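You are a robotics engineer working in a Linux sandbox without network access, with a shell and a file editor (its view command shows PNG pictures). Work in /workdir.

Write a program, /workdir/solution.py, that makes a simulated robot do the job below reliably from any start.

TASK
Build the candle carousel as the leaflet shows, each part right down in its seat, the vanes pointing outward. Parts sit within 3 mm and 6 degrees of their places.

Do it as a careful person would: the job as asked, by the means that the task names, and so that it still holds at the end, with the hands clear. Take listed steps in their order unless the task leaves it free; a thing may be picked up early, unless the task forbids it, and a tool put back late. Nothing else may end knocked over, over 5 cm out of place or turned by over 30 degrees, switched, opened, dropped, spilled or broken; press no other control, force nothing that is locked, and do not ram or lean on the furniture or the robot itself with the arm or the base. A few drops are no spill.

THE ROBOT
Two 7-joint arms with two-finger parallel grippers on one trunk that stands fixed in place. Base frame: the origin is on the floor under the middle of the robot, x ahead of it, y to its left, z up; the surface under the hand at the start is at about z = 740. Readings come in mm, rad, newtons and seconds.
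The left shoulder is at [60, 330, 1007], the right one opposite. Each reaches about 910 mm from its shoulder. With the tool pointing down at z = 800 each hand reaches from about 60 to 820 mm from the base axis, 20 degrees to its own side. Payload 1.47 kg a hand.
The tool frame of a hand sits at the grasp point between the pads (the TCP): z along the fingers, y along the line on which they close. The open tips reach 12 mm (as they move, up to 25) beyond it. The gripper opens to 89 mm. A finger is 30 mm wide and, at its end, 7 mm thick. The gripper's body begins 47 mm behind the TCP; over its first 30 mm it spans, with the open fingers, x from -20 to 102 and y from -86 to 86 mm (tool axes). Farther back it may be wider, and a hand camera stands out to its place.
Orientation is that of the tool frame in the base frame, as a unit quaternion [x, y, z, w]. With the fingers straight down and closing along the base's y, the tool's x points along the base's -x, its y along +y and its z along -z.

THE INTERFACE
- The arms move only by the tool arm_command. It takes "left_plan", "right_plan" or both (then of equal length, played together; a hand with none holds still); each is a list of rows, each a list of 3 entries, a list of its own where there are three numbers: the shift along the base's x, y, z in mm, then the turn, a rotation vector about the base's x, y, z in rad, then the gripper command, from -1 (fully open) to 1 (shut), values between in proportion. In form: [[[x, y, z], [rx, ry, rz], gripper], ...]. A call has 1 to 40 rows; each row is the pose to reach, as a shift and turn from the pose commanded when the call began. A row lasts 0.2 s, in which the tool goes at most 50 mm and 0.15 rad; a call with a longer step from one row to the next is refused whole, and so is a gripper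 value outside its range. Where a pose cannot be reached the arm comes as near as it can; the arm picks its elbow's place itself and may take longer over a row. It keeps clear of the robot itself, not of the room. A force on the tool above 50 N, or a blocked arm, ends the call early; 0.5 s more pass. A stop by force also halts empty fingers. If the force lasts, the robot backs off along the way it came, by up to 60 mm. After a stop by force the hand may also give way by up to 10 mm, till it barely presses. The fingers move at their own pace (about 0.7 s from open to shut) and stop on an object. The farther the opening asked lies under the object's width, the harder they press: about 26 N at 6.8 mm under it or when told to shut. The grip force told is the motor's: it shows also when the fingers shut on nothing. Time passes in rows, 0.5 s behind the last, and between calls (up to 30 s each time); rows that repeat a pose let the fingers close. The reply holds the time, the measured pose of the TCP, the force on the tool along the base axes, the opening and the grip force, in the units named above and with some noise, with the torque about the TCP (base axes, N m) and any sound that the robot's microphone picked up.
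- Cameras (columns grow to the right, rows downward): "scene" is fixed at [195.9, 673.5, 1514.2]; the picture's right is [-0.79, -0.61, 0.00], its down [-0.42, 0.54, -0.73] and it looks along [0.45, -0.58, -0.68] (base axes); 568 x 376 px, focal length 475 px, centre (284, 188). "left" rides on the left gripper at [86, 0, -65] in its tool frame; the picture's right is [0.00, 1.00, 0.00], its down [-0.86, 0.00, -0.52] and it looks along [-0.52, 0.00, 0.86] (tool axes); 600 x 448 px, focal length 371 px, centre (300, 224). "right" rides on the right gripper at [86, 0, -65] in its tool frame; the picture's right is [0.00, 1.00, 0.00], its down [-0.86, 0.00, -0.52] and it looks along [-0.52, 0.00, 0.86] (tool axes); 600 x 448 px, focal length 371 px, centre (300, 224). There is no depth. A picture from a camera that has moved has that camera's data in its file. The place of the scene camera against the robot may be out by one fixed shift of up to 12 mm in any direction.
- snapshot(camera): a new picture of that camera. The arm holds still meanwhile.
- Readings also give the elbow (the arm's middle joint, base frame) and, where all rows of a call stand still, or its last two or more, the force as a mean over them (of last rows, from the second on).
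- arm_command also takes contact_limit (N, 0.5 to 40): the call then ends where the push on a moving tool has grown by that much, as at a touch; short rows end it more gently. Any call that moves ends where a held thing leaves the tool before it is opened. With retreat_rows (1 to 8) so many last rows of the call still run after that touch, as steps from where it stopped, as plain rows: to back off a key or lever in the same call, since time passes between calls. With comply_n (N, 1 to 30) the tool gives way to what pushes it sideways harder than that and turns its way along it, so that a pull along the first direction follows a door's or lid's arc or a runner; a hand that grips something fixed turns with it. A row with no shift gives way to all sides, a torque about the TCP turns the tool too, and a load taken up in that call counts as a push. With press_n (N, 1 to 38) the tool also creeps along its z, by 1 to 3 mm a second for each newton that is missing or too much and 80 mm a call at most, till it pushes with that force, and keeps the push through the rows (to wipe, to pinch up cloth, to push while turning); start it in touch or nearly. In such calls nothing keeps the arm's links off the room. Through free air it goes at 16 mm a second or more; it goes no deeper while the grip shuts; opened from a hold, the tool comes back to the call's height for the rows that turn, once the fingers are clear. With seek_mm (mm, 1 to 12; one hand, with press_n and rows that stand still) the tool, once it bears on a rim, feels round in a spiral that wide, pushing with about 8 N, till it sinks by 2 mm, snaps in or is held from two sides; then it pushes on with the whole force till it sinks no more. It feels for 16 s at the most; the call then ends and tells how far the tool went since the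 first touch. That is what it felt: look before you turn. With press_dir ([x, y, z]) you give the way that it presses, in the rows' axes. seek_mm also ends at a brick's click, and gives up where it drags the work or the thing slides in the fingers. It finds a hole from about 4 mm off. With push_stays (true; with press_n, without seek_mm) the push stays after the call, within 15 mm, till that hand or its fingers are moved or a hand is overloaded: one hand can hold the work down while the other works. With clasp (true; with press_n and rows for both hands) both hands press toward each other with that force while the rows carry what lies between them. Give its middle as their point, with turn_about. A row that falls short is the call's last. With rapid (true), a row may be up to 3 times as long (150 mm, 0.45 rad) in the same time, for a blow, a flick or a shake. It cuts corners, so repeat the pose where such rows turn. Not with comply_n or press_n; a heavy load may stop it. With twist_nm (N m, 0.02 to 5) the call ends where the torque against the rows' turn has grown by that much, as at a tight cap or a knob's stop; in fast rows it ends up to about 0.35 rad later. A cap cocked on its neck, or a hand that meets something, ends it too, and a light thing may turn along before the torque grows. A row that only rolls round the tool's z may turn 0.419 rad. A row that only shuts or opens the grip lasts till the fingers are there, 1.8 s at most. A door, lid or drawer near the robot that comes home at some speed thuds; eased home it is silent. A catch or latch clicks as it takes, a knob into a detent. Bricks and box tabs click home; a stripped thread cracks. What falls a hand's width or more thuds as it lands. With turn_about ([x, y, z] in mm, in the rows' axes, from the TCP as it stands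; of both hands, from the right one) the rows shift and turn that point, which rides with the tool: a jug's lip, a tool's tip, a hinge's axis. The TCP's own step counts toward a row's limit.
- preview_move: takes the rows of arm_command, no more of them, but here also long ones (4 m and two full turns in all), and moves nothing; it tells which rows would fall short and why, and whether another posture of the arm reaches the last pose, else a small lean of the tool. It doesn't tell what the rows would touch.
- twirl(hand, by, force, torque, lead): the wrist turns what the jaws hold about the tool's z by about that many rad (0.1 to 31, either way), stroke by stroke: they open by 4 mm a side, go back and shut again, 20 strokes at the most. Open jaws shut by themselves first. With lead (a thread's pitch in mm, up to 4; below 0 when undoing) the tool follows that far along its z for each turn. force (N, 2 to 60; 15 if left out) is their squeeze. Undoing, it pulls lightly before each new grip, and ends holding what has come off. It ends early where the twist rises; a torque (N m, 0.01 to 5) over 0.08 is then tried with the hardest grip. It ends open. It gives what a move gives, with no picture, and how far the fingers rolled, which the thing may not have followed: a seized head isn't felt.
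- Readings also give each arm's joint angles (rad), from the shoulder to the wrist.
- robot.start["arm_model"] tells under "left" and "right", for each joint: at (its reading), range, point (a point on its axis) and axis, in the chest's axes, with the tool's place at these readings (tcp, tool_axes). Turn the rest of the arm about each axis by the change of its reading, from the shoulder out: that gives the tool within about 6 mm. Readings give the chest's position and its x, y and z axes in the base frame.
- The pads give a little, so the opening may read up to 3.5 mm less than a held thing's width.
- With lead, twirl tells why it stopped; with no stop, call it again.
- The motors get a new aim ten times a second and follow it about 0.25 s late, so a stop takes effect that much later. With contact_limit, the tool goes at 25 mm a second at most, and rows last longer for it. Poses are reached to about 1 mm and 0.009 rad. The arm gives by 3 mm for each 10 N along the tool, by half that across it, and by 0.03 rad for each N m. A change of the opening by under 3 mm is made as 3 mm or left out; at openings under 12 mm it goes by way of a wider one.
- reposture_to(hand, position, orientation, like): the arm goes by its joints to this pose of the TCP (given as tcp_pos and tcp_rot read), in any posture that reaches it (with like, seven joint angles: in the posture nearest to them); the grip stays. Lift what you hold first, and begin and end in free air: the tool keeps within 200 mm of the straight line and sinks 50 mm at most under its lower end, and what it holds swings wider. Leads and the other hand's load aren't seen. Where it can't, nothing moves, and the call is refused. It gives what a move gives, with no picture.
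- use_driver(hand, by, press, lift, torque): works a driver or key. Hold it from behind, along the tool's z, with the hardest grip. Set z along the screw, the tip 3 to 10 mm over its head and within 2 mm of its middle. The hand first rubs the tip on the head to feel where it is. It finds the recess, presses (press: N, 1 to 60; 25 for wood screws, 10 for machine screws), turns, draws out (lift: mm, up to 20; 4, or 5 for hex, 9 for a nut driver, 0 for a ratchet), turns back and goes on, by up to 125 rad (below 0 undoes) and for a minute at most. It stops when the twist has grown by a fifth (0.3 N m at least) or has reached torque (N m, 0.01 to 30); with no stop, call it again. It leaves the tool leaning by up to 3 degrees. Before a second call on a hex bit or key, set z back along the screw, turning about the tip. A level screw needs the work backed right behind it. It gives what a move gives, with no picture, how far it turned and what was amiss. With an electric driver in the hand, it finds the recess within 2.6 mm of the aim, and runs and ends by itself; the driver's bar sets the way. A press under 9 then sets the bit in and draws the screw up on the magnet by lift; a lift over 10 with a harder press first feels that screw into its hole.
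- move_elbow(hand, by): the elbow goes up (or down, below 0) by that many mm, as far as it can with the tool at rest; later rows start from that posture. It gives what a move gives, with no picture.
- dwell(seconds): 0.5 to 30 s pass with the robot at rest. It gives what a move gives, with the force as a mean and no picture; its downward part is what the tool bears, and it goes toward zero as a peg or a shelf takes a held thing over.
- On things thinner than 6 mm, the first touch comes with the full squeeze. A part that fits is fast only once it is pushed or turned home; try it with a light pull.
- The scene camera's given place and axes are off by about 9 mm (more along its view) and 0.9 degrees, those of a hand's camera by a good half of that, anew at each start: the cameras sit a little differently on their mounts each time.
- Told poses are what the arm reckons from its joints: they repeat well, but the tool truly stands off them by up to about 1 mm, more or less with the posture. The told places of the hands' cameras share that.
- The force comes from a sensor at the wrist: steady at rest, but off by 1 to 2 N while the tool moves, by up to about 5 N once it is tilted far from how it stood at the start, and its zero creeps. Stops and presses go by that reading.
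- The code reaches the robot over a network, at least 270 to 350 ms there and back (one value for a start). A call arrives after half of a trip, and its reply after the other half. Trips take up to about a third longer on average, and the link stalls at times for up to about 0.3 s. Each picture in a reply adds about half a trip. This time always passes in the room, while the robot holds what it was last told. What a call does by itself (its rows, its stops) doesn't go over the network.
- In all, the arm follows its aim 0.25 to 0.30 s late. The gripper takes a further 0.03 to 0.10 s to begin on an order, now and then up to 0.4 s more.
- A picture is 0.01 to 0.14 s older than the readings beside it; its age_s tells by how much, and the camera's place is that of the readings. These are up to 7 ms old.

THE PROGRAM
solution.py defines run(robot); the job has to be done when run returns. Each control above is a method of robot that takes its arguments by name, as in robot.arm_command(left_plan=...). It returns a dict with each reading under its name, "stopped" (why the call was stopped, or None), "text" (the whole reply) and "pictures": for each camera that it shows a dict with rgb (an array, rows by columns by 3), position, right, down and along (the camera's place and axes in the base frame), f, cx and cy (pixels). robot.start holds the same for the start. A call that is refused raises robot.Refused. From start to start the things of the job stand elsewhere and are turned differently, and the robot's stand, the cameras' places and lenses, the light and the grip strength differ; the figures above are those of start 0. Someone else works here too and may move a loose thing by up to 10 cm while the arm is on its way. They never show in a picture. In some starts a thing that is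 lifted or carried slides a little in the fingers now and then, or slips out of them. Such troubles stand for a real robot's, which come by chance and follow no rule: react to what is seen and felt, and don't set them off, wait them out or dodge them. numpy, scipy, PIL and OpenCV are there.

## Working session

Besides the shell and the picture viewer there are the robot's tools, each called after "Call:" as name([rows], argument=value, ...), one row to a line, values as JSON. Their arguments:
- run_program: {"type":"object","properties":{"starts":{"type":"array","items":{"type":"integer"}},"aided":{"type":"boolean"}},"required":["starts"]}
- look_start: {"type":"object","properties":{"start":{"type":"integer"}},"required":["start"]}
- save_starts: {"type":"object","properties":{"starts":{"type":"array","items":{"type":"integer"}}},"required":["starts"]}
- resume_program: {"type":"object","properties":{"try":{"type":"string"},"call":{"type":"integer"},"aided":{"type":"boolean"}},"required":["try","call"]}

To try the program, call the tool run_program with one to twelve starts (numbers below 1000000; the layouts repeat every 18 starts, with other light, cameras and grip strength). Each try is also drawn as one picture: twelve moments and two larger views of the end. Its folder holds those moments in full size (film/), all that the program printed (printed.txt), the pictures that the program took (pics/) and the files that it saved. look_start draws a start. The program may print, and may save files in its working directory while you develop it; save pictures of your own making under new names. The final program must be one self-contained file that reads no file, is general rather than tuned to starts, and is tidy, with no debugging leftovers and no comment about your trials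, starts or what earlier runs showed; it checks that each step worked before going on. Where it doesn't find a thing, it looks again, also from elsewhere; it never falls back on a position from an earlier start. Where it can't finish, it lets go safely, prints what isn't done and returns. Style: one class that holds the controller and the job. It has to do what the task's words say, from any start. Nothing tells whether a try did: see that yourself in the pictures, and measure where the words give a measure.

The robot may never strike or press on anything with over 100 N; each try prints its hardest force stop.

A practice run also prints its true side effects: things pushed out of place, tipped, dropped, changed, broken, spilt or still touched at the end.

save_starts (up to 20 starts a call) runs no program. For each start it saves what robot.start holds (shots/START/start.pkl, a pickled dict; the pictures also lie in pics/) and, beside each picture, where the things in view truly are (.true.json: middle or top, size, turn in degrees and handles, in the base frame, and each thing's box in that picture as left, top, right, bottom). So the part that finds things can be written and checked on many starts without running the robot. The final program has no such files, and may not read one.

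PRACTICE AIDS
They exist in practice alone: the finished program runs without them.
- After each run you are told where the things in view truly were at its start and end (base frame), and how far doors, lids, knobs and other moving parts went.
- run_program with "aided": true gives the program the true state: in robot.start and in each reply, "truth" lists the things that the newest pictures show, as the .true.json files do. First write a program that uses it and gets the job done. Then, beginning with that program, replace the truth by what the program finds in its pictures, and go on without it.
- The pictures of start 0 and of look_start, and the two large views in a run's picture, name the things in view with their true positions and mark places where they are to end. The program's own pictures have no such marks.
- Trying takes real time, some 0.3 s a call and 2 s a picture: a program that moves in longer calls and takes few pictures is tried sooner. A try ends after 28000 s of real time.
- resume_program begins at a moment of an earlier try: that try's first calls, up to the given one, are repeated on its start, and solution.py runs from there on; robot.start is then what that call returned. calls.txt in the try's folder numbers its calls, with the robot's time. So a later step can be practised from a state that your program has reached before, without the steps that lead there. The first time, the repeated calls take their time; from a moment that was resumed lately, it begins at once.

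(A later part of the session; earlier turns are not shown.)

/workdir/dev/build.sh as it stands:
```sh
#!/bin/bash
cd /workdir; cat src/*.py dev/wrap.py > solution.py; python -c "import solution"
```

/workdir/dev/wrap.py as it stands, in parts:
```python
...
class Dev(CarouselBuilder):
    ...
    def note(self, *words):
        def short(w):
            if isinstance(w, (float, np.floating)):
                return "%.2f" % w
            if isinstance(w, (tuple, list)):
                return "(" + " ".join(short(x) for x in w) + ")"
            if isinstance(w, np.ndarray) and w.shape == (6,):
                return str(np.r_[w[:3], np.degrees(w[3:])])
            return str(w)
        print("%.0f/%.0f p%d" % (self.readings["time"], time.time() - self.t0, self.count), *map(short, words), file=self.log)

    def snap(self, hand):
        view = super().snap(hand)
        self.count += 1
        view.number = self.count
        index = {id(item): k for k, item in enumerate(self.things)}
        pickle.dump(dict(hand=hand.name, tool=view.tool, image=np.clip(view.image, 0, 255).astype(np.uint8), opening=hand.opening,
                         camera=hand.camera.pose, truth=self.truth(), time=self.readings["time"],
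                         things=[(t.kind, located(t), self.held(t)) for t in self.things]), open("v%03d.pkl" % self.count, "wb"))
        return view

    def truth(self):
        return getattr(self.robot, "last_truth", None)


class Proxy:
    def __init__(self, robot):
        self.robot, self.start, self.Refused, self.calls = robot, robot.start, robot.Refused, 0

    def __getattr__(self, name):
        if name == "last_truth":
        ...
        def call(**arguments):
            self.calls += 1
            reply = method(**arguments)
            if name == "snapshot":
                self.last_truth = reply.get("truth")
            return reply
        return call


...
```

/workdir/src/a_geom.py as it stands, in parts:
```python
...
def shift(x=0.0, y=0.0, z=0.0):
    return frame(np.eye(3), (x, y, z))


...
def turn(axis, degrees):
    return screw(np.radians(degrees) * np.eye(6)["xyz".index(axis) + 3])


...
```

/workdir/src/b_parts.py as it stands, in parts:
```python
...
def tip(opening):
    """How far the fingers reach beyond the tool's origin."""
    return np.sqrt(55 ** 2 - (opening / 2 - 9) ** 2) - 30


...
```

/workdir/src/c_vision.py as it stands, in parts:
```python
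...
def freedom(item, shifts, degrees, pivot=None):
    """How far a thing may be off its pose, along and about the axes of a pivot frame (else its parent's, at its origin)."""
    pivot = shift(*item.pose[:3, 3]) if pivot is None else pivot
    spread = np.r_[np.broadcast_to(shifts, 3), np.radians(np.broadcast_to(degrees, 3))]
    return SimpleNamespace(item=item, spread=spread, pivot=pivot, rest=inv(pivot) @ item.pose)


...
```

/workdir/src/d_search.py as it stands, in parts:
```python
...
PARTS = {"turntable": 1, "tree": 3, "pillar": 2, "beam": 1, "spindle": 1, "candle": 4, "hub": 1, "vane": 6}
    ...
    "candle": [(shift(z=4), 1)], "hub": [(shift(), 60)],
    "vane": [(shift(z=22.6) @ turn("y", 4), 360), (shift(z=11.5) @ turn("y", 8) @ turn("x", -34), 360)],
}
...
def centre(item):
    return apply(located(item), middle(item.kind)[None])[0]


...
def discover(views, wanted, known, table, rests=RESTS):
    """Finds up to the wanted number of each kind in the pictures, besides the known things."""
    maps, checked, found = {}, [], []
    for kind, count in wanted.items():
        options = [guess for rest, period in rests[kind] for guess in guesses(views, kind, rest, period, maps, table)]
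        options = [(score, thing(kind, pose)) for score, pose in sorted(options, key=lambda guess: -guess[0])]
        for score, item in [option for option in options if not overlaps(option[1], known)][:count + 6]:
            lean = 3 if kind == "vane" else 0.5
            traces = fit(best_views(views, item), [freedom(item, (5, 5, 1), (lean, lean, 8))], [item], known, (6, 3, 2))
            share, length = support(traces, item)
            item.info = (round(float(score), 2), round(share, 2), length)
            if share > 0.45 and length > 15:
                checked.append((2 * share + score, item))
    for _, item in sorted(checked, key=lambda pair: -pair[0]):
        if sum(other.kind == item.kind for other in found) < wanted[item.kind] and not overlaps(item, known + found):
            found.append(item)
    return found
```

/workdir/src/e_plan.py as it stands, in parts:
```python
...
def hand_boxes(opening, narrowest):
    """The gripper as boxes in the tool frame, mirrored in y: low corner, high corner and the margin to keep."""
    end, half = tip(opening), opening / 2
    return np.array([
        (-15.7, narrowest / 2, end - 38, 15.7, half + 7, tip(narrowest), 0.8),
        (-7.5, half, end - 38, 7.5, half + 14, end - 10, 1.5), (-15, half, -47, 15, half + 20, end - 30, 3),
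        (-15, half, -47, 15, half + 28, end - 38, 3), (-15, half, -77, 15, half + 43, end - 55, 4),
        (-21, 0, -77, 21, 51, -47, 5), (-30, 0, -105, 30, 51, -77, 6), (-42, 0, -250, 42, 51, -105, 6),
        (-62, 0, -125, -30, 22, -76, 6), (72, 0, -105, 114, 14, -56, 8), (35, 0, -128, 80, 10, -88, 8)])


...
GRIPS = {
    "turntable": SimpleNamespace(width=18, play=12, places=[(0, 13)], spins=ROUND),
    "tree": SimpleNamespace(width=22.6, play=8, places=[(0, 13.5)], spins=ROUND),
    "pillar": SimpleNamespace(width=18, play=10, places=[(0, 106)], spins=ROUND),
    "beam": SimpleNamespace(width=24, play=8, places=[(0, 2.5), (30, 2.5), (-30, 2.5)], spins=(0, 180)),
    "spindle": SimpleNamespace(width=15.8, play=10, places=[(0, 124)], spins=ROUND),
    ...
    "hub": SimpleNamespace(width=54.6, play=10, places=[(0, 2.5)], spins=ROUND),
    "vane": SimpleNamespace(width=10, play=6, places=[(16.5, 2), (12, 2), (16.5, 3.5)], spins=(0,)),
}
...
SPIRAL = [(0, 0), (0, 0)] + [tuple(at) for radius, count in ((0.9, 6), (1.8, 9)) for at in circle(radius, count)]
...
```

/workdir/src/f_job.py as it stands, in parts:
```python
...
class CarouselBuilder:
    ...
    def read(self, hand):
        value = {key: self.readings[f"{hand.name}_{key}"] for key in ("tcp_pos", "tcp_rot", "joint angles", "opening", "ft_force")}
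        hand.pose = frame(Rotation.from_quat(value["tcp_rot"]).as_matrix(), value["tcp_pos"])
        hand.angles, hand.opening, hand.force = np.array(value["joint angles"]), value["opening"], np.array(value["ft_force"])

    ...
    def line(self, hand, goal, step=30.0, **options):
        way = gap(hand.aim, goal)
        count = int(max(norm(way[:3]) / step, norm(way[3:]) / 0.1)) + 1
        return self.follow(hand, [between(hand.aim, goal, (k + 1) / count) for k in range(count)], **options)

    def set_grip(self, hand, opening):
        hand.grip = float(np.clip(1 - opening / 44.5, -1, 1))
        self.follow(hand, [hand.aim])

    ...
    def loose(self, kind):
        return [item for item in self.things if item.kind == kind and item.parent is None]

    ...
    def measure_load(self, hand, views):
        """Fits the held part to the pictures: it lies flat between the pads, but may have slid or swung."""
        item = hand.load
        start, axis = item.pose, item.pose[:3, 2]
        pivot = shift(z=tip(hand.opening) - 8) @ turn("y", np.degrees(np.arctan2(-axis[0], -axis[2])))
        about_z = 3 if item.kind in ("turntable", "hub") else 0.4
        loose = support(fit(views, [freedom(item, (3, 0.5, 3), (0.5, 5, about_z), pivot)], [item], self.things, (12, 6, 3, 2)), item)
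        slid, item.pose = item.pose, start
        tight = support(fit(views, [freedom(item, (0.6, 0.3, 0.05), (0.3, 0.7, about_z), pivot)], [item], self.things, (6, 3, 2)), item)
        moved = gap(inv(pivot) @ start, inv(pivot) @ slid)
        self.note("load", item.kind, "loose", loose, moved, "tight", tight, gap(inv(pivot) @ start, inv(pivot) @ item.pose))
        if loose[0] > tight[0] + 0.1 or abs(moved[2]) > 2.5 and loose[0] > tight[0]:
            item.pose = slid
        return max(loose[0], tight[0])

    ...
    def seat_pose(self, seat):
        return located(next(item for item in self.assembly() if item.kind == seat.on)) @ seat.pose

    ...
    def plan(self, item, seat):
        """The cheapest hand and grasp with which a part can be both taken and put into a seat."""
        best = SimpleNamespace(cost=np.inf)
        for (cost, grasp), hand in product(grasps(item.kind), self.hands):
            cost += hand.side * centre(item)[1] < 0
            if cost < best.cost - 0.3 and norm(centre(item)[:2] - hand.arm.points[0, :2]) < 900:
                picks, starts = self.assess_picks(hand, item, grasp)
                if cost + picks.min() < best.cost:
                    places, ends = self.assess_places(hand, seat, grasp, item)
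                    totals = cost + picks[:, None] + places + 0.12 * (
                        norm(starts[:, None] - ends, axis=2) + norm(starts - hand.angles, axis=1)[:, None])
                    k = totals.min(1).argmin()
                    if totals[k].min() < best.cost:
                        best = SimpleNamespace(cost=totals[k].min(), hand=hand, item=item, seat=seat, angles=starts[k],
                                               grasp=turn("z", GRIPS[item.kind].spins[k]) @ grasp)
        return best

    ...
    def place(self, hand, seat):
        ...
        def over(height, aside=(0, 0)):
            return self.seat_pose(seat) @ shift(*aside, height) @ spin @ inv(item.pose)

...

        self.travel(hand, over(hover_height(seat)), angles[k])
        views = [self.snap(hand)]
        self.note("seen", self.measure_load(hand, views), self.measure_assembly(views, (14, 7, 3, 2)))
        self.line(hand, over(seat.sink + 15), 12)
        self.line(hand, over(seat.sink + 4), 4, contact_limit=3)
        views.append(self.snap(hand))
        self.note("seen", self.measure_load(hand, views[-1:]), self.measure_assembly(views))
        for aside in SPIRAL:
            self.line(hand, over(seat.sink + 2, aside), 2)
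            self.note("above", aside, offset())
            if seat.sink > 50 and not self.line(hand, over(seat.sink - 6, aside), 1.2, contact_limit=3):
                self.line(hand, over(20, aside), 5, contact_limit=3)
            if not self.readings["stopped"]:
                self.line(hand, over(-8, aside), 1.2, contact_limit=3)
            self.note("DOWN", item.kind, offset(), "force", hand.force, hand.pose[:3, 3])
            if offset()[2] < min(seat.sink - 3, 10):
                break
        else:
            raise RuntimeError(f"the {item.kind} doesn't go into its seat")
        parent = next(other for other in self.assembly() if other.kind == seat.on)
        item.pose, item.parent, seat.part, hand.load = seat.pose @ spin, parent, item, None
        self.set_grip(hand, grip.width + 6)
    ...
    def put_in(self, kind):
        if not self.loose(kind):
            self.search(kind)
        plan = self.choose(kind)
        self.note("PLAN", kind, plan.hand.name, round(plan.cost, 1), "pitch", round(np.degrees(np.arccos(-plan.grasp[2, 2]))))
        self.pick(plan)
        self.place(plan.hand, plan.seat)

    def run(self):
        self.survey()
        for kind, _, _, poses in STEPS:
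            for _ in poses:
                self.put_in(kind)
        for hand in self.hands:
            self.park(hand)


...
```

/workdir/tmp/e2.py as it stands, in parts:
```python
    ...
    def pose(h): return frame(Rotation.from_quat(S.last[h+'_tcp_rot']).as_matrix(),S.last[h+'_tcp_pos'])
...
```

```bash
cd /workdir; python - <<'EOF'
p='src/e_plan.py'; s=open(p).read()
s=s.replace('width=10, play=6, places=[(16.5, 2), (12, 2), (16.5, 3.5)]','width=10, play=5, places=[(16.5, 2), (12, 2), (12, 4)]')
s=s.replace('tip(narrowest), 0.8)','tip(narrowest), 0.5)')
open(p,'w').write(s)
p='src/d_search.py'; s=open(p).read()
s=s.replace('(shift(z=11.5) @ turn("y", 8) @ turn("x", -34), 360)]','(shift(z=11.7) @ turn("y", 7.7) @ turn("x", -38.9), 360),\n             (shift(z=12.3) @ turn("y", 9.5) @ turn("x", -30), 360)]')
s=s.replace('lean = 3 if kind == "vane" else 0.5','lean = 1 if kind == "vane" else 0.5').replace('freedom(item, (5, 5, 1), (lean, lean, 8))','freedom(item, (5, 5, 0.1), (lean, lean, 8))')
open(p,'w').write(s)
p='src/f_job.py'; s=open(p).read()
s=s.replace('''        best = SimpleNamespace(cost=np.inf)
        for seat, item in product(seats, items):
            best = min(best, self.plan(item, seat), key=lambda plan: plan.cost)
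            if best.cost < 9:
                break
''','''        if kind != "vane":
            seats = sorted(seats, key=lambda seat: -self.seat_pose(seat)[0, 3])
        best = SimpleNamespace(cost=np.inf)
        for seat, item in product(seats, items):
            best = min(best, self.plan(item, seat), key=lambda plan: plan.cost)
            if best.cost < 12:
                break
''')
s=s.replace('''        if loose[0] > tight[0] + 0.1 or abs(moved[2]) > 2.5 and loose[0] > tight[0]:''','''        if loose[0] > tight[0] + 0.15:''')
s=s.replace('round(np.degrees(np.arccos(-plan.grasp[2, 2])))','round(np.degrees(np.arcsin(plan.grasp[2, 0])))')
s=s.replace('''            for _ in poses:
                self.put_in(kind)
''','''            for _ in range(len(poses) + 2):
                try:
                    if any(seat.kind == kind and not seat.part for seat in self.seats):
                        self.put_in(kind)
                except RuntimeError as trouble:
                    self.note("TROUBLE", trouble)
                    if any(hand.load for hand in self.hands):
                        raise
                    for hand in self.hands:
                        if hand.pose[2, 3] < 1000:
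                            self.set_grip(hand, max(hand.opening, GRIPS[kind].width + 6))
                            self.line(hand, hand.aim @ shift(z=-60), 10)
''')
s=s.replace("for aside in SPIRAL:","for aside in SPIRAL[:9]:")
s=s.replace("self.line(hand, over(20, aside), 5, contact_limit=3)","self.line(hand, over(28, aside), 5, contact_limit=3)")
s=s.replace("self.line(hand, over(-8, aside), 1.2, contact_limit=3)","self.line(hand, over(-4, aside), 1.2, contact_limit=3)")
open(p,'w').write(s)
p='dev/wrap.py'; s=open(p).read()
s=s.replace('''            if name == "snapshot":
                self.last_truth = reply.get("truth")
''','''            if name == "snapshot":
                self.last_truth = reply.get("truth")
            pickle.dump((self.calls, name, {k: v for k, v in reply.items() if k != "pictures"}), self.record)
            self.record.flush()
''').replace('robot, robot.start, robot.Refused, 0\n','robot, robot.start, robot.Refused, 0\n        self.record = open("calls.pkl", "wb")\n')
s=s.replace('''time.time() - self.t0, self.count)''','''time.time() - self.t0, self.count) + " c%d" % self.robot.calls''')
s=s.replace('''        return view

''','''        for t in self.truth() or []:
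            kind = t["name"].split()[-1]
            mine = [centre(item) for item in self.things if item.kind == kind]
            if mine and kind in PARTS or kind == "base" and mine:
                off = min((np.array(t["centre"]) - c for c in mine), key=norm)
                if norm(off) > (4.5 if kind == "vane" else 2.2):
                    self.note("   TRUTH", kind, t["centre"], "off", off, "tilt", t["tilt"])
        return view

''',1)
open(p,'w').write(s)
EOF
dev/build.sh; cd tmp; (OMP_NUM_THREADS=1 python p1.py 0 3 10 11 > o1.txt 2>&1 &  OMP_NUM_THREADS=1 python p1.py 2 13 7 > o2.txt 2>&1; wait); cat o1.txt o2.txt
```

```text
0 [667. -84.] 66s tur l8:2 tre r-0:2 l16:3 l-0:7 pil l8:1 l25:3 bea l25:6 spi l25:6 can r55:10 r-0:3 r-8:2 r-8:1 hub l25:3 van r8f:7 r-8f:5 r8:6 r8f:9 r25:6 r16f:9
3 [614. -33.] 57s tur l-0:0 tre l-0:2 l25:8 l25:5 pil l8:1 l-0:1 bea l-0:1 spi l8:5 can r-0:3 r-0:6 r-8:2 r-8:2 hub l16:2 van r-0f:7 r8:5 r-8f:6 r-25:7 r-8:6 FAIL
10 [655. -36.] 60s tur r-0:0 tre l8:2 l-0:2 l25:4 pil l16:2 l8:1 bea l8:2 spi l16:5 can r-0:5 r-8:1 r-8:1 FAIL hub l16:2 van r16f:8 r8:5 r-25f:9 r-16:7 r8:5 FAIL
13 [660. -36.] 99s tur l8:1 tre l8:2 l8:3 l25:5 pil l16:2 l-0:0 bea l25:4 spi l16:5 can r55:7 r-8:1 r-8:1 FAIL hub l16:2 van r-16:9 r8:5 r-8f:6 r-16:8 r8:10 r-25:9
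2 [479.  16.] 40s tur l-0:0 tre l-0:1 l-0:1 l-0:1 pil l-0:0 l-0:0 bea l-0:0 spi l-0:4 can r-8:1 r-8:1 r-8:1 r-8:1 hub l-0:0 van l8:4 r8:4 r8:5 r8:4 r8:5 FAIL
16 [658.  16.] 108s tur l-0:0 tre l-0:1 l8:2 FAIL pil l-0:0 l8:1 bea l8:1 spi l16:5 can r45:5 r-8:2 r-8:1 FAIL hub l8:1 van r16f:10 r8:5 r8:8 l-16:9 l45f:15 FAIL
7 [632.  35.] 49s tur l16:2 tre l-0:1 l-0:1 l16:8 pil l8:1 l-0:0 bea l-0:1 spi l8:5 can r-16:3 r-25:5 r-8:2 r-8:2 hub l-0:0 van l-8:6 r8:6 l-0:7 r8:4 r8:7 r-25:10
```

Call:
run_program(starts=[1,2,4,5,6,8,9,17], aided=true)

```text
start 1: the program ran to its end; ended at 420 s after 207 calls; force stops 0; side effects: carousel spindle is still touched; picture: runs/012_start1/film.png
truly, at the start (base frame, mm): carousel base middle [598.0, -71.0, 760.0], turned -90.0 degrees; carousel turntable middle [447.0, 257.0, 756.0], turned 155.0 degrees; little fir tree middle [651.0, 313.0, 768.0], turned -98.0 degrees; little fir tree middle [401.0, 154.0, 768.0], turned -148.0 degrees; little fir tree middle [828.0, 202.0, 768.0], turned -164.0 degrees; carousel pillar middle [673.0, 185.0, 830.0], turned -90.0 degrees; carousel pillar middle [673.0, 125.0, 830.0], turned -90.0 degrees; cross beam middle [593.0, 155.0, 747.0], turned -80.0 degrees; brass spindle middle [674.0, 243.0, 826.0], turned -90.0 degrees; carousel candle middle [508.0, -475.0, 778.0], turned -90.0 degrees; carousel candle middle [558.0, -475.0, 778.0], turned -90.0 degrees; carousel candle middle [608.0, -475.0, 778.0], turned -90.0 degrees; carousel candle middle [658.0, -475.0, 778.0], turned -90.0 degrees; vane hub middle [394.0, -15.0, 748.0], turned 128.0 degrees; carousel vane middle [490.0, -245.0, 762.0], turned 0.0 degrees; carousel vane middle [490.0, -315.0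, 762.0], turned 0.0 degrees
truly, at the end (base frame, mm): carousel base middle [598.0, -71.0, 760.0], turned -90.0 degrees; carousel turntable middle [599.0, -71.0, 780.0], turned 135.0 degrees; little fir tree middle [591.0, -42.0, 793.0], turned -84.0 degrees; little fir tree middle [628.0, -79.0, 793.0], turned -104.0 degrees; little fir tree middle [578.0, -92.0, 793.0], turned -131.0 degrees; carousel pillar middle [599.0, -137.0, 822.0], turned -136.0 degrees; carousel pillar middle [598.0, -5.0, 822.0], turned -110.0 degrees; cross beam middle [599.0, -71.0, 889.0], turned -90.0 degrees; brass spindle middle [600.0, -71.0, 978.0], turned -115.0 degrees; carousel candle middle [508.0, -475.0, 778.0], turned -90.0 degrees; carousel candle middle [558.0, -475.0, 778.0], turned -90.0 degrees; carousel candle middle [608.0, -475.0, 778.0], turned -90.0 degrees; carousel candle middle [658.0, -475.0, 778.0], turned -90.0 degrees; vane hub middle [394.0, -15.0, 748.0], turned 128.0 degrees; carousel vane middle [490.0, -245.0, 762.0], turned 0.0 degrees; carousel vane middle [490.0, -315.0, 762.0], turned 0.0 degrees
    ~~~~~~~~~~~^^^^^^
  File "solution.py", line 1078, in put_in
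    self.place(plan.hand, plan.seat)
    ~~~~~~~~~~^^^^^^^^^^^^^^^^^^^^^^
  File "solution.py", line 1060, in place
    raise RuntimeError(f"the {item.kind} doesn't go into its seat")
RuntimeError: the spindle doesn't go into its seat

start 2: the program ran to its end; ended at 393 s after 194 calls; force stops 0; side effects: carousel spindle is still touched; picture: runs/012_start2/film.png
truly, at the start (base frame, mm): carousel base middle [479.0, 16.0, 760.0], turned -87.0 degrees; carousel turntable middle [384.0, 263.0, 756.0], turned 11.0 degrees; little fir tree middle [473.0, 257.0, 768.0], turned -79.0 degrees; little fir tree middle [487.0, 304.0, 768.0], turned -55.0 degrees; little fir tree middle [571.0, 507.0, 768.0], turned 107.0 degrees; carousel pillar middle [623.0, 285.0, 830.0], turned -90.0 degrees; carousel pillar middle [623.0, 225.0, 830.0], turned -90.0 degrees; cross beam middle [654.0, 82.0, 747.0], turned -105.0 degrees; brass spindle middle [624.0, 343.0, 826.0], turned -90.0 degrees; carousel candle middle [458.0, -375.0, 778.0], turned -90.0 degrees; carousel candle middle [508.0, -375.0, 778.0], turned -90.0 degrees; carousel candle middle [558.0, -375.0, 778.0], turned -90.0 degrees; carousel candle middle [608.0, -375.0, 778.0], turned -90.0 degrees; vane hub middle [698.0, 330.0, 748.0], turned 98.0 degrees; carousel vane middle [440.0, -145.0, 762.0], turned 0.0 degrees; carousel vane middle [440.0, -215.0, 762.0], turned 0.0 degrees
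truly, at the end (base frame, mm): carousel base middle [479.0, 16.0, 760.0], turned -87.0 degrees; carousel turntable middle [479.0, 16.0, 780.0], turned -12.0 degrees; little fir tree middle [501.0, -4.0, 793.0], turned -77.0 degrees; little fir tree middle [485.0, 46.0, 793.0], turned -95.0 degrees; little fir tree middle [450.0, 7.0, 793.0], turned 18.0 degrees; carousel pillar middle [483.0, -50.0, 822.0], turned -132.0 degrees; carousel pillar middle [475.0, 82.0, 822.0], turned -117.0 degrees; cross beam middle [480.0, 16.0, 889.0], turned -87.0 degrees; brass spindle middle [480.0, 17.0, 878.0], turned -89.0 degrees; carousel candle middle [458.0, -375.0, 778.0], turned -90.0 degrees; carousel candle middle [508.0, -375.0, 778.0], turned -90.0 degrees; carousel candle middle [558.0, -375.0, 778.0], turned -90.0 degrees; carousel candle middle [608.0, -375.0, 778.0], turned -90.0 degrees; vane hub middle [698.0, 330.0, 748.0], turned 98.0 degrees; carousel vane middle [440.0, -145.0, 762.0], turned 0.0 degrees; carousel vane middle [440.0, -215.0, 762.0], turned 0.0 degrees
    ~~~~~~~~~~~^^^^^^
  File "solution.py", line 1078, in put_in
    self.place(plan.hand, plan.seat)
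    ~~~~~~~~~~^^^^^^^^^^^^^^^^^^^^^^
  File "solution.py", line 1060, in place
    raise RuntimeError(f"the {item.kind} doesn't go into its seat")
RuntimeError: the spindle doesn't go into its seat

start 4: the program ran to its end; ended at 427 s after 210 calls; force stops 0; side effects: carousel spindle is still touched; picture: runs/012_start4/film.png
truly, at the start (base frame, mm): carousel base middle [566.0, 64.0, 760.0], turned -88.0 degrees; carousel turntable middle [459.0, 294.0, 756.0], turned -114.0 degrees; little fir tree middle [540.0, 509.0, 768.0], turned -61.0 degrees; little fir tree middle [719.0, 223.0, 768.0], turned -38.0 degrees; little fir tree middle [461.0, 554.0, 768.0], turned -87.0 degrees; carousel pillar middle [623.0, 335.0, 830.0], turned -90.0 degrees; carousel pillar middle [623.0, 275.0, 830.0], turned -90.0 degrees; cross beam middle [563.0, 348.0, 747.0], turned -100.0 degrees; brass spindle middle [624.0, 393.0, 826.0], turned -90.0 degrees; carousel candle middle [458.0, -325.0, 778.0], turned -90.0 degrees; carousel candle middle [508.0, -325.0, 778.0], turned -90.0 degrees; carousel candle middle [558.0, -325.0, 778.0], turned -90.0 degrees; carousel candle middle [608.0, -325.0, 778.0], turned -90.0 degrees; vane hub middle [348.0, 358.0, 748.0], turned -8.0 degrees; carousel vane middle [335.0, -126.0, 747.0], turned -81.0 degrees; carousel vane middle [440.0, -165.0, 762.0], turned 0.0 degrees
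truly, at the end (base frame, mm): carousel base middle [566.0, 64.0, 760.0], turned -88.0 degrees; carousel turntable middle [566.0, 63.0, 780.0], turned -145.0 degrees; little fir tree middle [579.0, 90.0, 793.0], turned -85.0 degrees; little fir tree middle [536.0, 61.0, 793.0], turned -82.0 degrees; little fir tree middle [583.0, 39.0, 793.0], turned -170.0 degrees; carousel pillar middle [564.0, 130.0, 822.0], turned -116.0 degrees; carousel pillar middle [569.0, -2.0, 822.0], turned -121.0 degrees; cross beam middle [567.0, 64.0, 889.0], turned -88.0 degrees; brass spindle middle [566.0, 68.0, 978.0], turned -151.0 degrees; carousel candle middle [458.0, -325.0, 778.0], turned -90.0 degrees; carousel candle middle [508.0, -325.0, 778.0], turned -90.0 degrees; carousel candle middle [558.0, -325.0, 778.0], turned -90.0 degrees; carousel candle middle [608.0, -325.0, 778.0], turned -90.0 degrees; vane hub middle [348.0, 358.0, 748.0], turned -8.0 degrees; carousel vane middle [335.0, -126.0, 747.0], turned -81.0 degrees; carousel vane middle [440.0, -165.0, 762.0], turned 0.0 degrees
    ~~~~~~~~~~~^^^^^^
  File "solution.py", line 1078, in put_in
    self.place(plan.hand, plan.seat)
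    ~~~~~~~~~~^^^^^^^^^^^^^^^^^^^^^^
  File "solution.py", line 1060, in place
    raise RuntimeError(f"the {item.kind} doesn't go into its seat")
RuntimeError: the spindle doesn't go into its seat

start 5: the program ran to its end; ended at 861 s after 396 calls; force stops 0; side effects: none; picture: runs/012_start5/film.png
truly, at the start (base frame, mm): carousel base middle [556.0, 6.0, 760.0], turned 95.0 degrees; carousel turntable middle [536.0, 262.0, 756.0], turned -74.0 degrees; little fir tree middle [433.0, 231.0, 768.0], turned 33.0 degrees; little fir tree middle [536.0, 497.0, 768.0], turned 112.0 degrees; little fir tree middle [795.0, 308.0, 768.0], turned -90.0 degrees; carousel pillar middle [723.0, 235.0, 830.0], turned -90.0 degrees; carousel pillar middle [723.0, 175.0, 830.0], turned -90.0 degrees; cross beam middle [652.0, 230.0, 747.0], turned 110.0 degrees; brass spindle middle [724.0, 293.0, 826.0], turned -90.0 degrees; carousel candle middle [558.0, -425.0, 778.0], turned -90.0 degrees; carousel candle middle [608.0, -425.0, 778.0], turned -90.0 degrees; carousel candle middle [658.0, -425.0, 778.0], turned -90.0 degrees; carousel candle middle [708.0, -425.0, 778.0], turned -90.0 degrees; vane hub middle [774.0, 77.0, 748.0], turned -111.0 degrees; carousel vane middle [540.0, -195.0, 762.0], turned 0.0 degrees; carousel vane middle [540.0, -265.0, 762.0], turned 0.0 degrees
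truly, at the end (base frame, mm): carousel base middle [556.0, 6.0, 760.0], turned 95.0 degrees; carousel turntable middle [556.0, 5.0, 780.0], turned -101.0 degrees; little fir tree middle [586.0, 0.0, 793.0], turned 67.0 degrees; little fir tree middle [547.0, 33.0, 793.0], turned 50.0 degrees; little fir tree middle [537.0, -17.0, 793.0], turned -147.0 degrees; carousel pillar middle [562.0, -60.0, 822.0], turned -115.0 degrees; carousel pillar middle [550.0, 71.0, 822.0], turned -94.0 degrees; cross beam middle [556.0, 5.0, 889.0], turned 96.0 degrees; brass spindle middle [556.0, 6.0, 855.0], turned -115.0 degrees; carousel candle middle [622.0, -49.0, 798.0], turned -57.0 degrees; carousel candle middle [610.0, 71.0, 798.0], turned -53.0 degrees; carousel candle middle [502.0, -60.0, 798.0], turned 91.0 degrees; carousel candle middle [490.0, 60.0, 798.0], turned -39.0 degrees; vane hub middle [556.0, 6.0, 922.0], turned -131.0 degrees; carousel vane middle [492.0, 19.0, 930.0], turned 169.0 degrees; carousel vane middle [620.0, -7.0, 931.0], turned -11.0 degrees

start 6: the program ran to its end; ended at 422 s after 214 calls; force stops 0; side effects: carousel spindle is still touched; picture: runs/012_start6/film.png
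truly, at the start (base frame, mm): carousel base middle [569.0, 4.0, 760.0], turned -19.0 degrees; carousel turntable middle [594.0, 277.0, 756.0], turned 175.0 degrees; little fir tree middle [588.0, 189.0, 768.0], turned -15.0 degrees; little fir tree middle [566.0, 411.0, 768.0], turned -76.0 degrees; little fir tree middle [507.0, 184.0, 768.0], turned 92.0 degrees; carousel pillar middle [723.0, 235.0, 830.0], turned -90.0 degrees; carousel pillar middle [723.0, 175.0, 830.0], turned -90.0 degrees; cross beam middle [784.0, 72.0, 747.0], turned 99.0 degrees; brass spindle middle [724.0, 293.0, 826.0], turned -90.0 degrees; carousel candle middle [558.0, -425.0, 778.0], turned -90.0 degrees; carousel candle middle [608.0, -425.0, 778.0], turned -90.0 degrees; carousel candle middle [658.0, -425.0, 778.0], turned -90.0 degrees; carousel candle middle [708.0, -425.0, 778.0], turned -90.0 degrees; vane hub middle [481.0, 313.0, 748.0], turned 38.0 degrees; carousel vane middle [540.0, -195.0, 762.0], turned 0.0 degrees; carousel vane middle [540.0, -265.0, 762.0], turned 0.0 degrees
truly, at the end (base frame, mm): carousel base middle [569.0, 4.0, 760.0], turned -19.0 degrees; carousel turntable middle [569.0, 3.0, 780.0], turned 152.0 degrees; little fir tree middle [553.0, 28.0, 793.0], turned -16.0 degrees; little fir tree middle [555.0, -23.0, 793.0], turned -121.0 degrees; little fir tree middle [599.0, 4.0, 793.0], turned 64.0 degrees; carousel pillar middle [506.0, 25.0, 822.0], turned -118.0 degrees; carousel pillar middle [631.0, -18.0, 822.0], turned -118.0 degrees; cross beam middle [568.0, 3.0, 889.0], turned 161.0 degrees; brass spindle middle [570.0, 2.0, 978.0], turned -123.0 degrees; carousel candle middle [558.0, -425.0, 778.0], turned -90.0 degrees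; carousel candle middle [608.0, -425.0, 778.0], turned -90.0 degrees; vane hub middle [481.0, 313.0, 748.0], turned 38.0 degrees; carousel vane middle [540.0, -195.0, 762.0], turned 0.0 degrees; carousel vane middle [540.0, -265.0, 762.0], turned 0.0 degrees; carousel vane middle [540.0, -335.0, 762.0], turned 0.0 degrees; carousel vane middle [854.0, -322.0, 747.0], turned -89.0 degrees
    ~~~~~~~~~~~^^^^^^
  File "solution.py", line 1078, in put_in
    self.place(plan.hand, plan.seat)
    ~~~~~~~~~~^^^^^^^^^^^^^^^^^^^^^^
  File "solution.py", line 1060, in place
    raise RuntimeError(f"the {item.kind} doesn't go into its seat")
RuntimeError: the spindle doesn't go into its seat

start 8: the program ran to its end; ended at 367 s after 178 calls; force stops 0; side effects: carousel spindle is still touched; picture: runs/012_start8/film.png
truly, at the start (base frame, mm): carousel base middle [552.0, 100.0, 760.0], turned 93.0 degrees; carousel turntable middle [479.0, 361.0, 756.0], turned -6.0 degrees; little fir tree middle [533.0, 551.0, 768.0], turned 41.0 degrees; little fir tree middle [739.0, 234.0, 768.0], turned 68.0 degrees; little fir tree middle [742.0, 344.0, 768.0], turned 118.0 degrees; carousel pillar middle [673.0, 335.0, 830.0], turned -90.0 degrees; carousel pillar middle [673.0, 275.0, 830.0], turned -90.0 degrees; cross beam middle [557.0, 363.0, 747.0], turned -88.0 degrees; brass spindle middle [674.0, 393.0, 826.0], turned -90.0 degrees; carousel candle middle [508.0, -325.0, 778.0], turned -90.0 degrees; carousel candle middle [558.0, -325.0, 778.0], turned -90.0 degrees; carousel candle middle [608.0, -325.0, 778.0], turned -90.0 degrees; carousel candle middle [658.0, -325.0, 778.0], turned -90.0 degrees; vane hub middle [461.0, 262.0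, 748.0], turned -99.0 degrees; carousel vane middle [490.0, -95.0, 762.0], turned 0.0 degrees; carousel vane middle [490.0, -165.0, 762.0], turned 0.0 degrees
truly, at the end (base frame, mm): carousel base middle [552.0, 100.0, 760.0], turned 93.0 degrees; carousel turntable middle [552.0, 100.0, 780.0], turned -41.0 degrees; little fir tree middle [562.0, 71.0, 793.0], turned 100.0 degrees; little fir tree middle [523.0, 105.0, 793.0], turned 33.0 degrees; carousel pillar middle [548.0, 166.0, 822.0], turned -106.0 degrees; carousel pillar middle [556.0, 34.0, 822.0], turned -123.0 degrees; cross beam middle [552.0, 100.0, 889.0], turned -87.0 degrees; brass spindle middle [674.0, 393.0, 876.0], turned -90.0 degrees; vane hub middle [461.0, 262.0, 748.0], turned -99.0 degrees; carousel vane middle [490.0, -95.0, 762.0], turned 0.0 degrees; carousel vane middle [490.0, -165.0, 762.0], turned 0.0 degrees; carousel vane middle [787.0, -177.0, 747.0], turned 78.0 degrees; leaflet middle [901.0, 155.0, 873.0], turned -88.0 degrees
)
    ~~~~~~~~~~~^^^^^^
  File "solution.py", line 1078, in put_in
    self.place(plan.hand, plan.seat)
    ~~~~~~~~~~^^^^^^^^^^^^^^^^^^^^^^
  File "solution.py", line 1033, in place
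    raise RuntimeError(f"the {item.kind}'s seat can't be reached")
RuntimeError: the spindle's seat can't be reached

start 9: the program ran to its end; ended at 790 s after 383 calls; force stops 0; side effects: none; picture: runs/012_start9/film.png
truly, at the start (base frame, mm): carousel base middle [450.0, -7.0, 760.0], turned 83.0 degrees; carousel turntable middle [655.0, 125.0, 756.0], turned 5.0 degrees; little fir tree middle [480.0, 234.0, 768.0], turned -15.0 degrees; little fir tree middle [479.0, 189.0, 768.0], turned -31.0 degrees; little fir tree middle [374.0, 281.0, 768.0], turned -28.0 degrees; carousel pillar middle [573.0, 235.0, 830.0], turned -90.0 degrees; carousel pillar middle [573.0, 175.0, 830.0], turned -90.0 degrees; cross beam middle [593.0, 454.0, 747.0], turned -28.0 degrees; brass spindle middle [574.0, 293.0, 826.0], turned -90.0 degrees; carousel candle middle [408.0, -425.0, 778.0], turned -90.0 degrees; carousel candle middle [458.0, -425.0, 778.0], turned -90.0 degrees; carousel candle middle [508.0, -425.0, 778.0], turned -90.0 degrees; carousel candle middle [558.0, -425.0, 778.0], turned -90.0 degrees; vane hub middle [335.0, 360.0, 748.0], turned -173.0 degrees; carousel vane middle [390.0, -195.0, 762.0], turned 0.0 degrees; carousel vane middle [390.0, -265.0, 762.0], turned 0.0 degrees
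truly, at the end (base frame, mm): carousel base middle [450.0, -7.0, 760.0], turned 83.0 degrees; carousel turntable middle [450.0, -8.0, 780.0], turned -5.0 degrees; little fir tree middle [423.0, -20.0, 793.0], turned -64.0 degrees; little fir tree middle [453.0, 22.0, 793.0], turned -69.0 degrees; little fir tree middle [475.0, -25.0, 793.0], turned -30.0 degrees; carousel pillar middle [442.0, -73.0, 822.0], turned -125.0 degrees; carousel pillar middle [458.0, 58.0, 822.0], turned -99.0 degrees; cross beam middle [450.0, -8.0, 889.0], turned -97.0 degrees; brass spindle middle [450.0, -8.0, 855.0], turned -134.0 degrees; carousel candle middle [518.0, 45.0, 798.0], turned -73.0 degrees; carousel candle middle [398.0, 60.0, 798.0], turned 63.0 degrees; carousel candle middle [383.0, -59.0, 798.0], turned -35.0 degrees; vane hub middle [450.0, -8.0, 922.0], turned 141.0 degrees; carousel vane middle [399.0, 33.0, 931.0], turned 141.0 degrees; carousel vane middle [501.0, -50.0, 930.0], turned -39.0 degrees; carousel vane middle [389.0, -32.0, 931.0], turned -159.0 degrees

start 17: the program ran to its end; ended at 835 s after 397 calls; force stops 0; side effects: none; picture: runs/012_start17/film.png
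truly, at the start (base frame, mm): carousel base middle [533.0, -20.0, 760.0], turned -90.0 degrees; carousel turntable middle [459.0, 189.0, 756.0], turned -75.0 degrees; little fir tree middle [373.0, 437.0, 768.0], turned -48.0 degrees; little fir tree middle [570.0, 152.0, 768.0], turned -126.0 degrees; little fir tree middle [478.0, 335.0, 768.0], turned -10.0 degrees; carousel pillar middle [623.0, 235.0, 830.0], turned -90.0 degrees; carousel pillar middle [623.0, 175.0, 830.0], turned -90.0 degrees; cross beam middle [553.0, 462.0, 747.0], turned -7.0 degrees; brass spindle middle [624.0, 293.0, 826.0], turned -90.0 degrees; carousel candle middle [458.0, -425.0, 778.0], turned -90.0 degrees; carousel candle middle [508.0, -425.0, 778.0], turned -90.0 degrees; carousel candle middle [558.0, -425.0, 778.0], turned -90.0 degrees; carousel candle middle [608.0, -425.0, 778.0], turned -90.0 degrees; vane hub middle [670.0, 151.0, 748.0], turned 52.0 degrees; carousel vane middle [351.0, -69.0, 747.0], turned 115.0 degrees; carousel vane middle [464.0, -274.0, 747.0], turned 1.0 degrees
truly, at the end (base frame, mm): carousel base middle [533.0, -20.0, 760.0], turned -90.0 degrees; carousel turntable middle [533.0, -20.0, 780.0], turned -90.0 degrees; little fir tree middle [563.0, -20.0, 793.0], turned -120.0 degrees; little fir tree middle [518.0, -46.0, 793.0], turned -150.0 degrees; little fir tree middle [518.0, 5.0, 793.0], turned -10.0 degrees; carousel pillar middle [533.0, 46.0, 822.0], turned -120.0 degrees; carousel pillar middle [533.0, -86.0, 822.0], turned -113.0 degrees; cross beam middle [533.0, -20.0, 889.0], turned -90.0 degrees; brass spindle middle [534.0, -21.0, 855.0], turned -119.0 degrees; carousel candle middle [593.0, 40.0, 798.0], turned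 -95.0 degrees; carousel candle middle [473.0, 40.0, 798.0], turned 77.0 degrees; carousel candle middle [473.0, -80.0, 798.0], turned -47.0 degrees; vane hub middle [534.0, -20.0, 922.0], turned 31.0 degrees; carousel vane middle [477.0, 11.0, 931.0], turned 151.0 degrees; carousel vane middle [535.0, -86.0, 931.0], turned -89.0 degrees; carousel vane middle [478.0, -54.0, 931.0], turned -149.0 degrees
```

```bash
cd /workdir; for s in 5 9 17; do echo == $s; grep -E "TROUBLE|TRUTH|PLAN vane|DOWN (vane|hub|candle|spindle)|SEATED (vane|hub)" runs/012_start$s/log.txt | cut -c1-150 | sed 's/ force.*//' | awk '!(/TRUTH/ && seen[$5 $6 $7 $8]++)' | head -60; done
```

```text
== 5
260/371 p38 c112    TRUTH tree (547.00 34.00 793.00) off [-2.18 -0.78 -0.55] tilt 0
388/571 p57 c179 DOWN spindle [-0.36  0.06  0.46 -0.02  0.09 -0.14]
429/632 p62 c198 DOWN candle [-0.11  0.7  12.73 -0.    0.21  0.19]
433/639 p62 c200 DOWN candle [ 0.3  -0.52 14.42 -0.21 -0.23 -0.31]
436/646 p62 c202 DOWN candle [ 0.34  0.1  13.53  0.12  0.11  0.18]
439/653 p62 c204 DOWN candle [ 0.39  0.37 13.02  0.01  0.1   0.18]
445/664 p62 c206 DOWN candle [ 0.22  0.51 -0.38 -0.2  -0.35 -0.32]
480/720 p67 c223 DOWN candle [ 0.74  0.78 13.3   0.24 -0.29  0.25]
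484/728 p67 c225 DOWN candle [-0.07  0.19 14.5   0.16  0.4  -0.2 ]
487/735 p67 c227 DOWN candle [-0.33 -1.5  15.41 -0.43  0.08 -0.2 ]
493/748 p67 c229 DOWN candle [ 0.78  1.29 -0.7  -0.09 -0.16  0.25]
534/809 p72 c247 DOWN candle [-0.29 -0.6   5.95 -0.31  0.    0.01]
576/877 p77 c265 DOWN candle [-0.19 -0.46 -1.05 -0.04  0.2  -0.04]
615/929 p82 c284 DOWN hub [-0.04 -0.2  23.16 -0.06  0.04  0.04]
618/938 p82 c286 DOWN hub [ 0.8  -0.36 23.04 -0.06  0.04  0.04]
621/944 p82 c288 DOWN hub [ 0.56  0.63 22.95 -0.06  0.04  0.04]
624/951 p82 c290 DOWN hub [ 0.87  0.44 23.04 -0.06  0.04  0.04]
627/959 p82 c292 DOWN hub [-0.8   1.21 23.09 -0.06  0.04  0.04]
631/967 p82 c294 DOWN hub [-0.17 -0.63 23.17 -0.04 -0.19  0.05]
634/976 p82 c296 DOWN hub [-0.98  0.11 23.09  0.43 -0.14 -0.01]
637/985 p82 c298 DOWN hub [ 0.37 -0.6  23.06 -0.04 -0.19  0.05]
644/1002 p82 c300 DOWN hub [ 2.13 -0.4   0.2   0.02  0.29  0.19]
648/1009 p83 c303    TRUTH hub (556.00 4.00 922.00) off [ 2.58 -3.3   0.06] tilt 0
648/1010 p83 c303 SEATED hub (0.79 214) [ 0.67 -0.13  0.93  0.25  0.91  0.15]
648/1013 p83 c303 PLAN vane right 7.10 pitch 0
682/1062 p87 c318 DOWN vane [0.09 0.41 0.63 0.09 0.23 0.1 ]
686/1069 p88 c321    TRUTH vane (622.00 -7.00 928.00) off [ 1.77 -1.5  -4.58] tilt 6
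686/1069 p88 c321 SEATED vane (0.98 175) [ 0.18  0.08  1.14  0.26  0.97 -0.05]
686/1071 p88 c321 PLAN vane right 5.00 pitch 8
728/1133 p92 c338 DOWN vane [-0.36 -0.02 -1.79 -0.26  0.1   0.03]
732/1142 p93 c341    TRUTH vane (492.00 16.00 931.00) off [-2.23 -1.13 -6.74] tilt 3
732/1142 p93 c341 SEATED vane (0.96 108) [-1.27  0.09 -1.34  0.69 -4.07  0.06]
732/1144 p93 c341 PLAN vane right 8.40 pitch 8
764/1193 p97 c355 DOWN vane [ 0.24 -0.02 -0.24 -0.21 -0.04 -0.12]
767/1200 p98 c358    TRUTH vane (493.00 19.00 932.00) off [-0.19  3.07 -4.89] tilt 3
767/1201 p98 c358 SEATED vane (0.99 198) [ 0.14 -0.05  0.91 -1.95 -0.39  0.08]
767/1202 p98 c358 PLAN vane right 5.70 pitch 8
800/1246 p102 c372 DOWN vane [-0.66  0.64 -1.22  0.57  0.13 -0.12]
804/1254 p103 c375    TRUTH vane (492.00 18.00 931.00) off [-1.29 -1.62 -5.31] tilt 3
804/1254 p103 c375 SEATED vane (0.96 101) [-1.17 -2.36 -3.46  1.45 -2.82  0.04]
804/1256 p103 c375 PLAN vane right 5.50 pitch 8
842/1300 p107 c390 DOWN vane [ 0.12 -0.09  0.16  0.22  0.09 -0.08]
846/1307 p108 c393 SEATED vane (0.93 109) [-0.49  0.73  1.14 -1.1  -0.71 -0.16]
846/1309 p108 c393 TROUBLE no vane can be reached and put in
846/1310 p108 c393 TROUBLE no vane can be reached and put in
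846/1312 p108 c393 TROUBLE no vane can be reached and put in
== 9
360/549 p57 c178 DOWN spindle [-0.04  0.14  0.77  0.06 -0.04 -0.12]
400/610 p62 c196 DOWN candle [ 0.34  0.24 -0.11  0.05 -0.39 -0.1 ]
434/667 p67 c213 DOWN candle [ 0.25  0.23 -0.32 -0.04 -0.08  0.05]
473/734 p72 c231 DOWN candle [-0.04 -0.2  -0.04 -0.02  0.18  0.17]
509/791 p77 c248 DOWN candle [-0.27 -0.31  0.11  0.04 -0.08  0.1 ]
548/856 p82 c266 DOWN hub [ 0.16 -0.41  0.92  0.04 -0.07 -0.08]
552/863 p83 c269 SEATED hub (0.91 203) [ 0.08 -0.35  1.   -0.09 -0.19 -0.24]
552/865 p83 c269 PLAN vane right 5.50 pitch -8
584/909 p87 c284 DOWN vane [ 0.24  0.46  0.11 -0.2  -0.02  0.35]
587/917 p88 c287 SEATED vane (0.98 165) [ 0.37 -0.1   1.46 -0.68  1.47  0.11]
587/918 p88 c287 PLAN vane left 3.70 pitch 8
626/968 p92 c304 DOWN vane [-0.15  0.41 -0.27  0.19  0.29 -0.06]
630/976 p93 c307    TRUTH vane (399.00 32.00 931.00) off [-1.14  0.63 -6.04] tilt 3
630/977 p93 c307 SEATED vane (0.93 114) [-1.12 -0.25 -0.86 -1.   -5.02  0.27]
630/979 p93 c307 PLAN vane right 5.80 pitch -8
664/1031 p97 c323 DOWN vane [ 0.05 -0.08  0.36 -0.28  0.03  0.24]
668/1038 p98 c326    TRUTH hub (451.00 -7.00 922.00) off [ 1.51  1.83 -0.45] tilt 2
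668/1038 p98 c326    TRUTH vane (400.00 34.00 932.00) off [ 0.86  3.   -4.9 ] tilt 3
668/1039 p98 c326 SEATED vane (0.97 166) [ 0.08 -0.23  0.98 -1.94 -0.29  0.16]
668/1042 p98 c326 PLAN vane right 5.20 pitch 8
708/1100 p102 c343 DOWN vane [-0.    0.16 -0.52 -0.04  0.21  0.24]
711/1110 p103 c346    TRUTH vane (399.00 33.00 931.00) off [-2.01 -1.19 -4.04] tilt 3
711/1111 p103 c346 SEATED vane (0.87 99) [-0.26 -0.38  1.93  1.53 -0.96 -0.31]
711/1113 p103 c346 PLAN vane right 5.80 pitch -8
741/1160 p107 c360 DOWN vane [0.17 0.21 0.06 0.17 0.07 0.24]
745/1169 p108 c363 SEATED vane (0.97 169) [ 0.2  -0.21  1.59 -1.33 -1.04  0.04]
745/1171 p108 c363 PLAN vane right 5.50 pitch -16
778/1218 p112 c378 DOWN vane [-0.44  0.34  3.01 -0.05 -0.29  0.04]
782/1225 p113 c381 SEATED vane (0.95 97) [ 0.88 -1.04  1.22  1.98 -0.21 -0.36]
== 17
368/531 p57 c176    TRUTH tree (518.00 -46.00 793.00) off [ 0.13  2.22 -0.01] tilt 0
383/571 p57 c180 DOWN spindle [ 0.11 -0.13  0.18 -0.18  0.14  0.04]
424/633 p62 c198 DOWN candle [-0.19  0.43 -0.31 -0.   -0.01 -0.1 ]
459/688 p67 c215 DOWN candle [-0.13  0.12  0.29  0.1  -0.14 -0.17]
475/711 p70 c223 TROUBLE the candle isn't between the fingers
514/769 p74 c241 DOWN candle [ 0.04 -0.46  0.61 -0.08  0.15  0.08]
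550/826 p79 c258 DOWN candle [-0.18 -0.01  0.91  0.    0.01 -0.11]
590/892 p84 c277 DOWN hub [ 0.93 -0.43  1.68 -0.1   0.07 -0.16]
594/900 p85 c280 SEATED hub (0.91 194) [ 1.34 -0.3   2.44  0.   -0.56 -0.77]
594/902 p85 c280 PLAN vane right 6.60 pitch -8
628/953 p89 c296 DOWN vane [ 0.19  0.14  0.5  -0.07  0.08  0.11]
632/959 p90 c299 SEATED vane (0.98 181) [-0.05  0.01  1.64 -0.43  1.68 -0.02]
632/960 p90 c299 PLAN vane right 4.80 pitch 8
669/1010 p94 c316 DOWN vane [-0.69 -0.44 -0.67  0.06  0.43  0.19]
673/1019 p95 c319 SEATED vane (0.94 95) [-0.83  0.18  0.44  1.15 -3.24  0.15]
673/1021 p95 c319 PLAN vane right 5.60 pitch -8
704/1067 p99 c334 DOWN vane [-0.07 -0.4  -0.89 -0.07 -0.07  0.05]
707/1074 p100 c337    TRUTH spindle (533.00 -20.00 855.00) off [-1.21  1.68  0.93] tilt 0
707/1074 p100 c337    TRUTH hub (533.00 -19.00 922.00) off [-1.08  2.5  -0.38] tilt 3
707/1075 p100 c337 SEATED vane (0.99 182) [ 0.16 -0.47  0.68 -2.3  -0.91  0.18]
707/1076 p100 c337 PLAN vane right 6.00 pitch -16
742/1129 p104 c353 DOWN vane [ 0.23  0.06 -0.57 -0.17  0.1   0.04]
745/1139 p105 c356 SEATED vane (0.94 94) [-1.08 -2.24 -0.41  2.21 -2.32 -0.13]
745/1142 p105 c356 PLAN vane left 5.80 pitch -8
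785/1204 p109 c374 DOWN vane [-0.87 -0.24  0.41  0.13  0.13 -0.02]
789/1213 p110 c377 SEATED vane (0.94 102) [-1.13  1.29  0.17 -1.1  -0.97 -0.37]
789/1215 p110 c377 PLAN vane right 4.20 pitch -8
826/1260 p114 c393 DOWN vane [ 0.34  0.72  0.52 -0.1  -0.13 -0.02]
829/1268 p115 c396 SEATED vane (0.82 100) [ 0.52 -0.6   1.13  1.77  0.51 -0.16]
```

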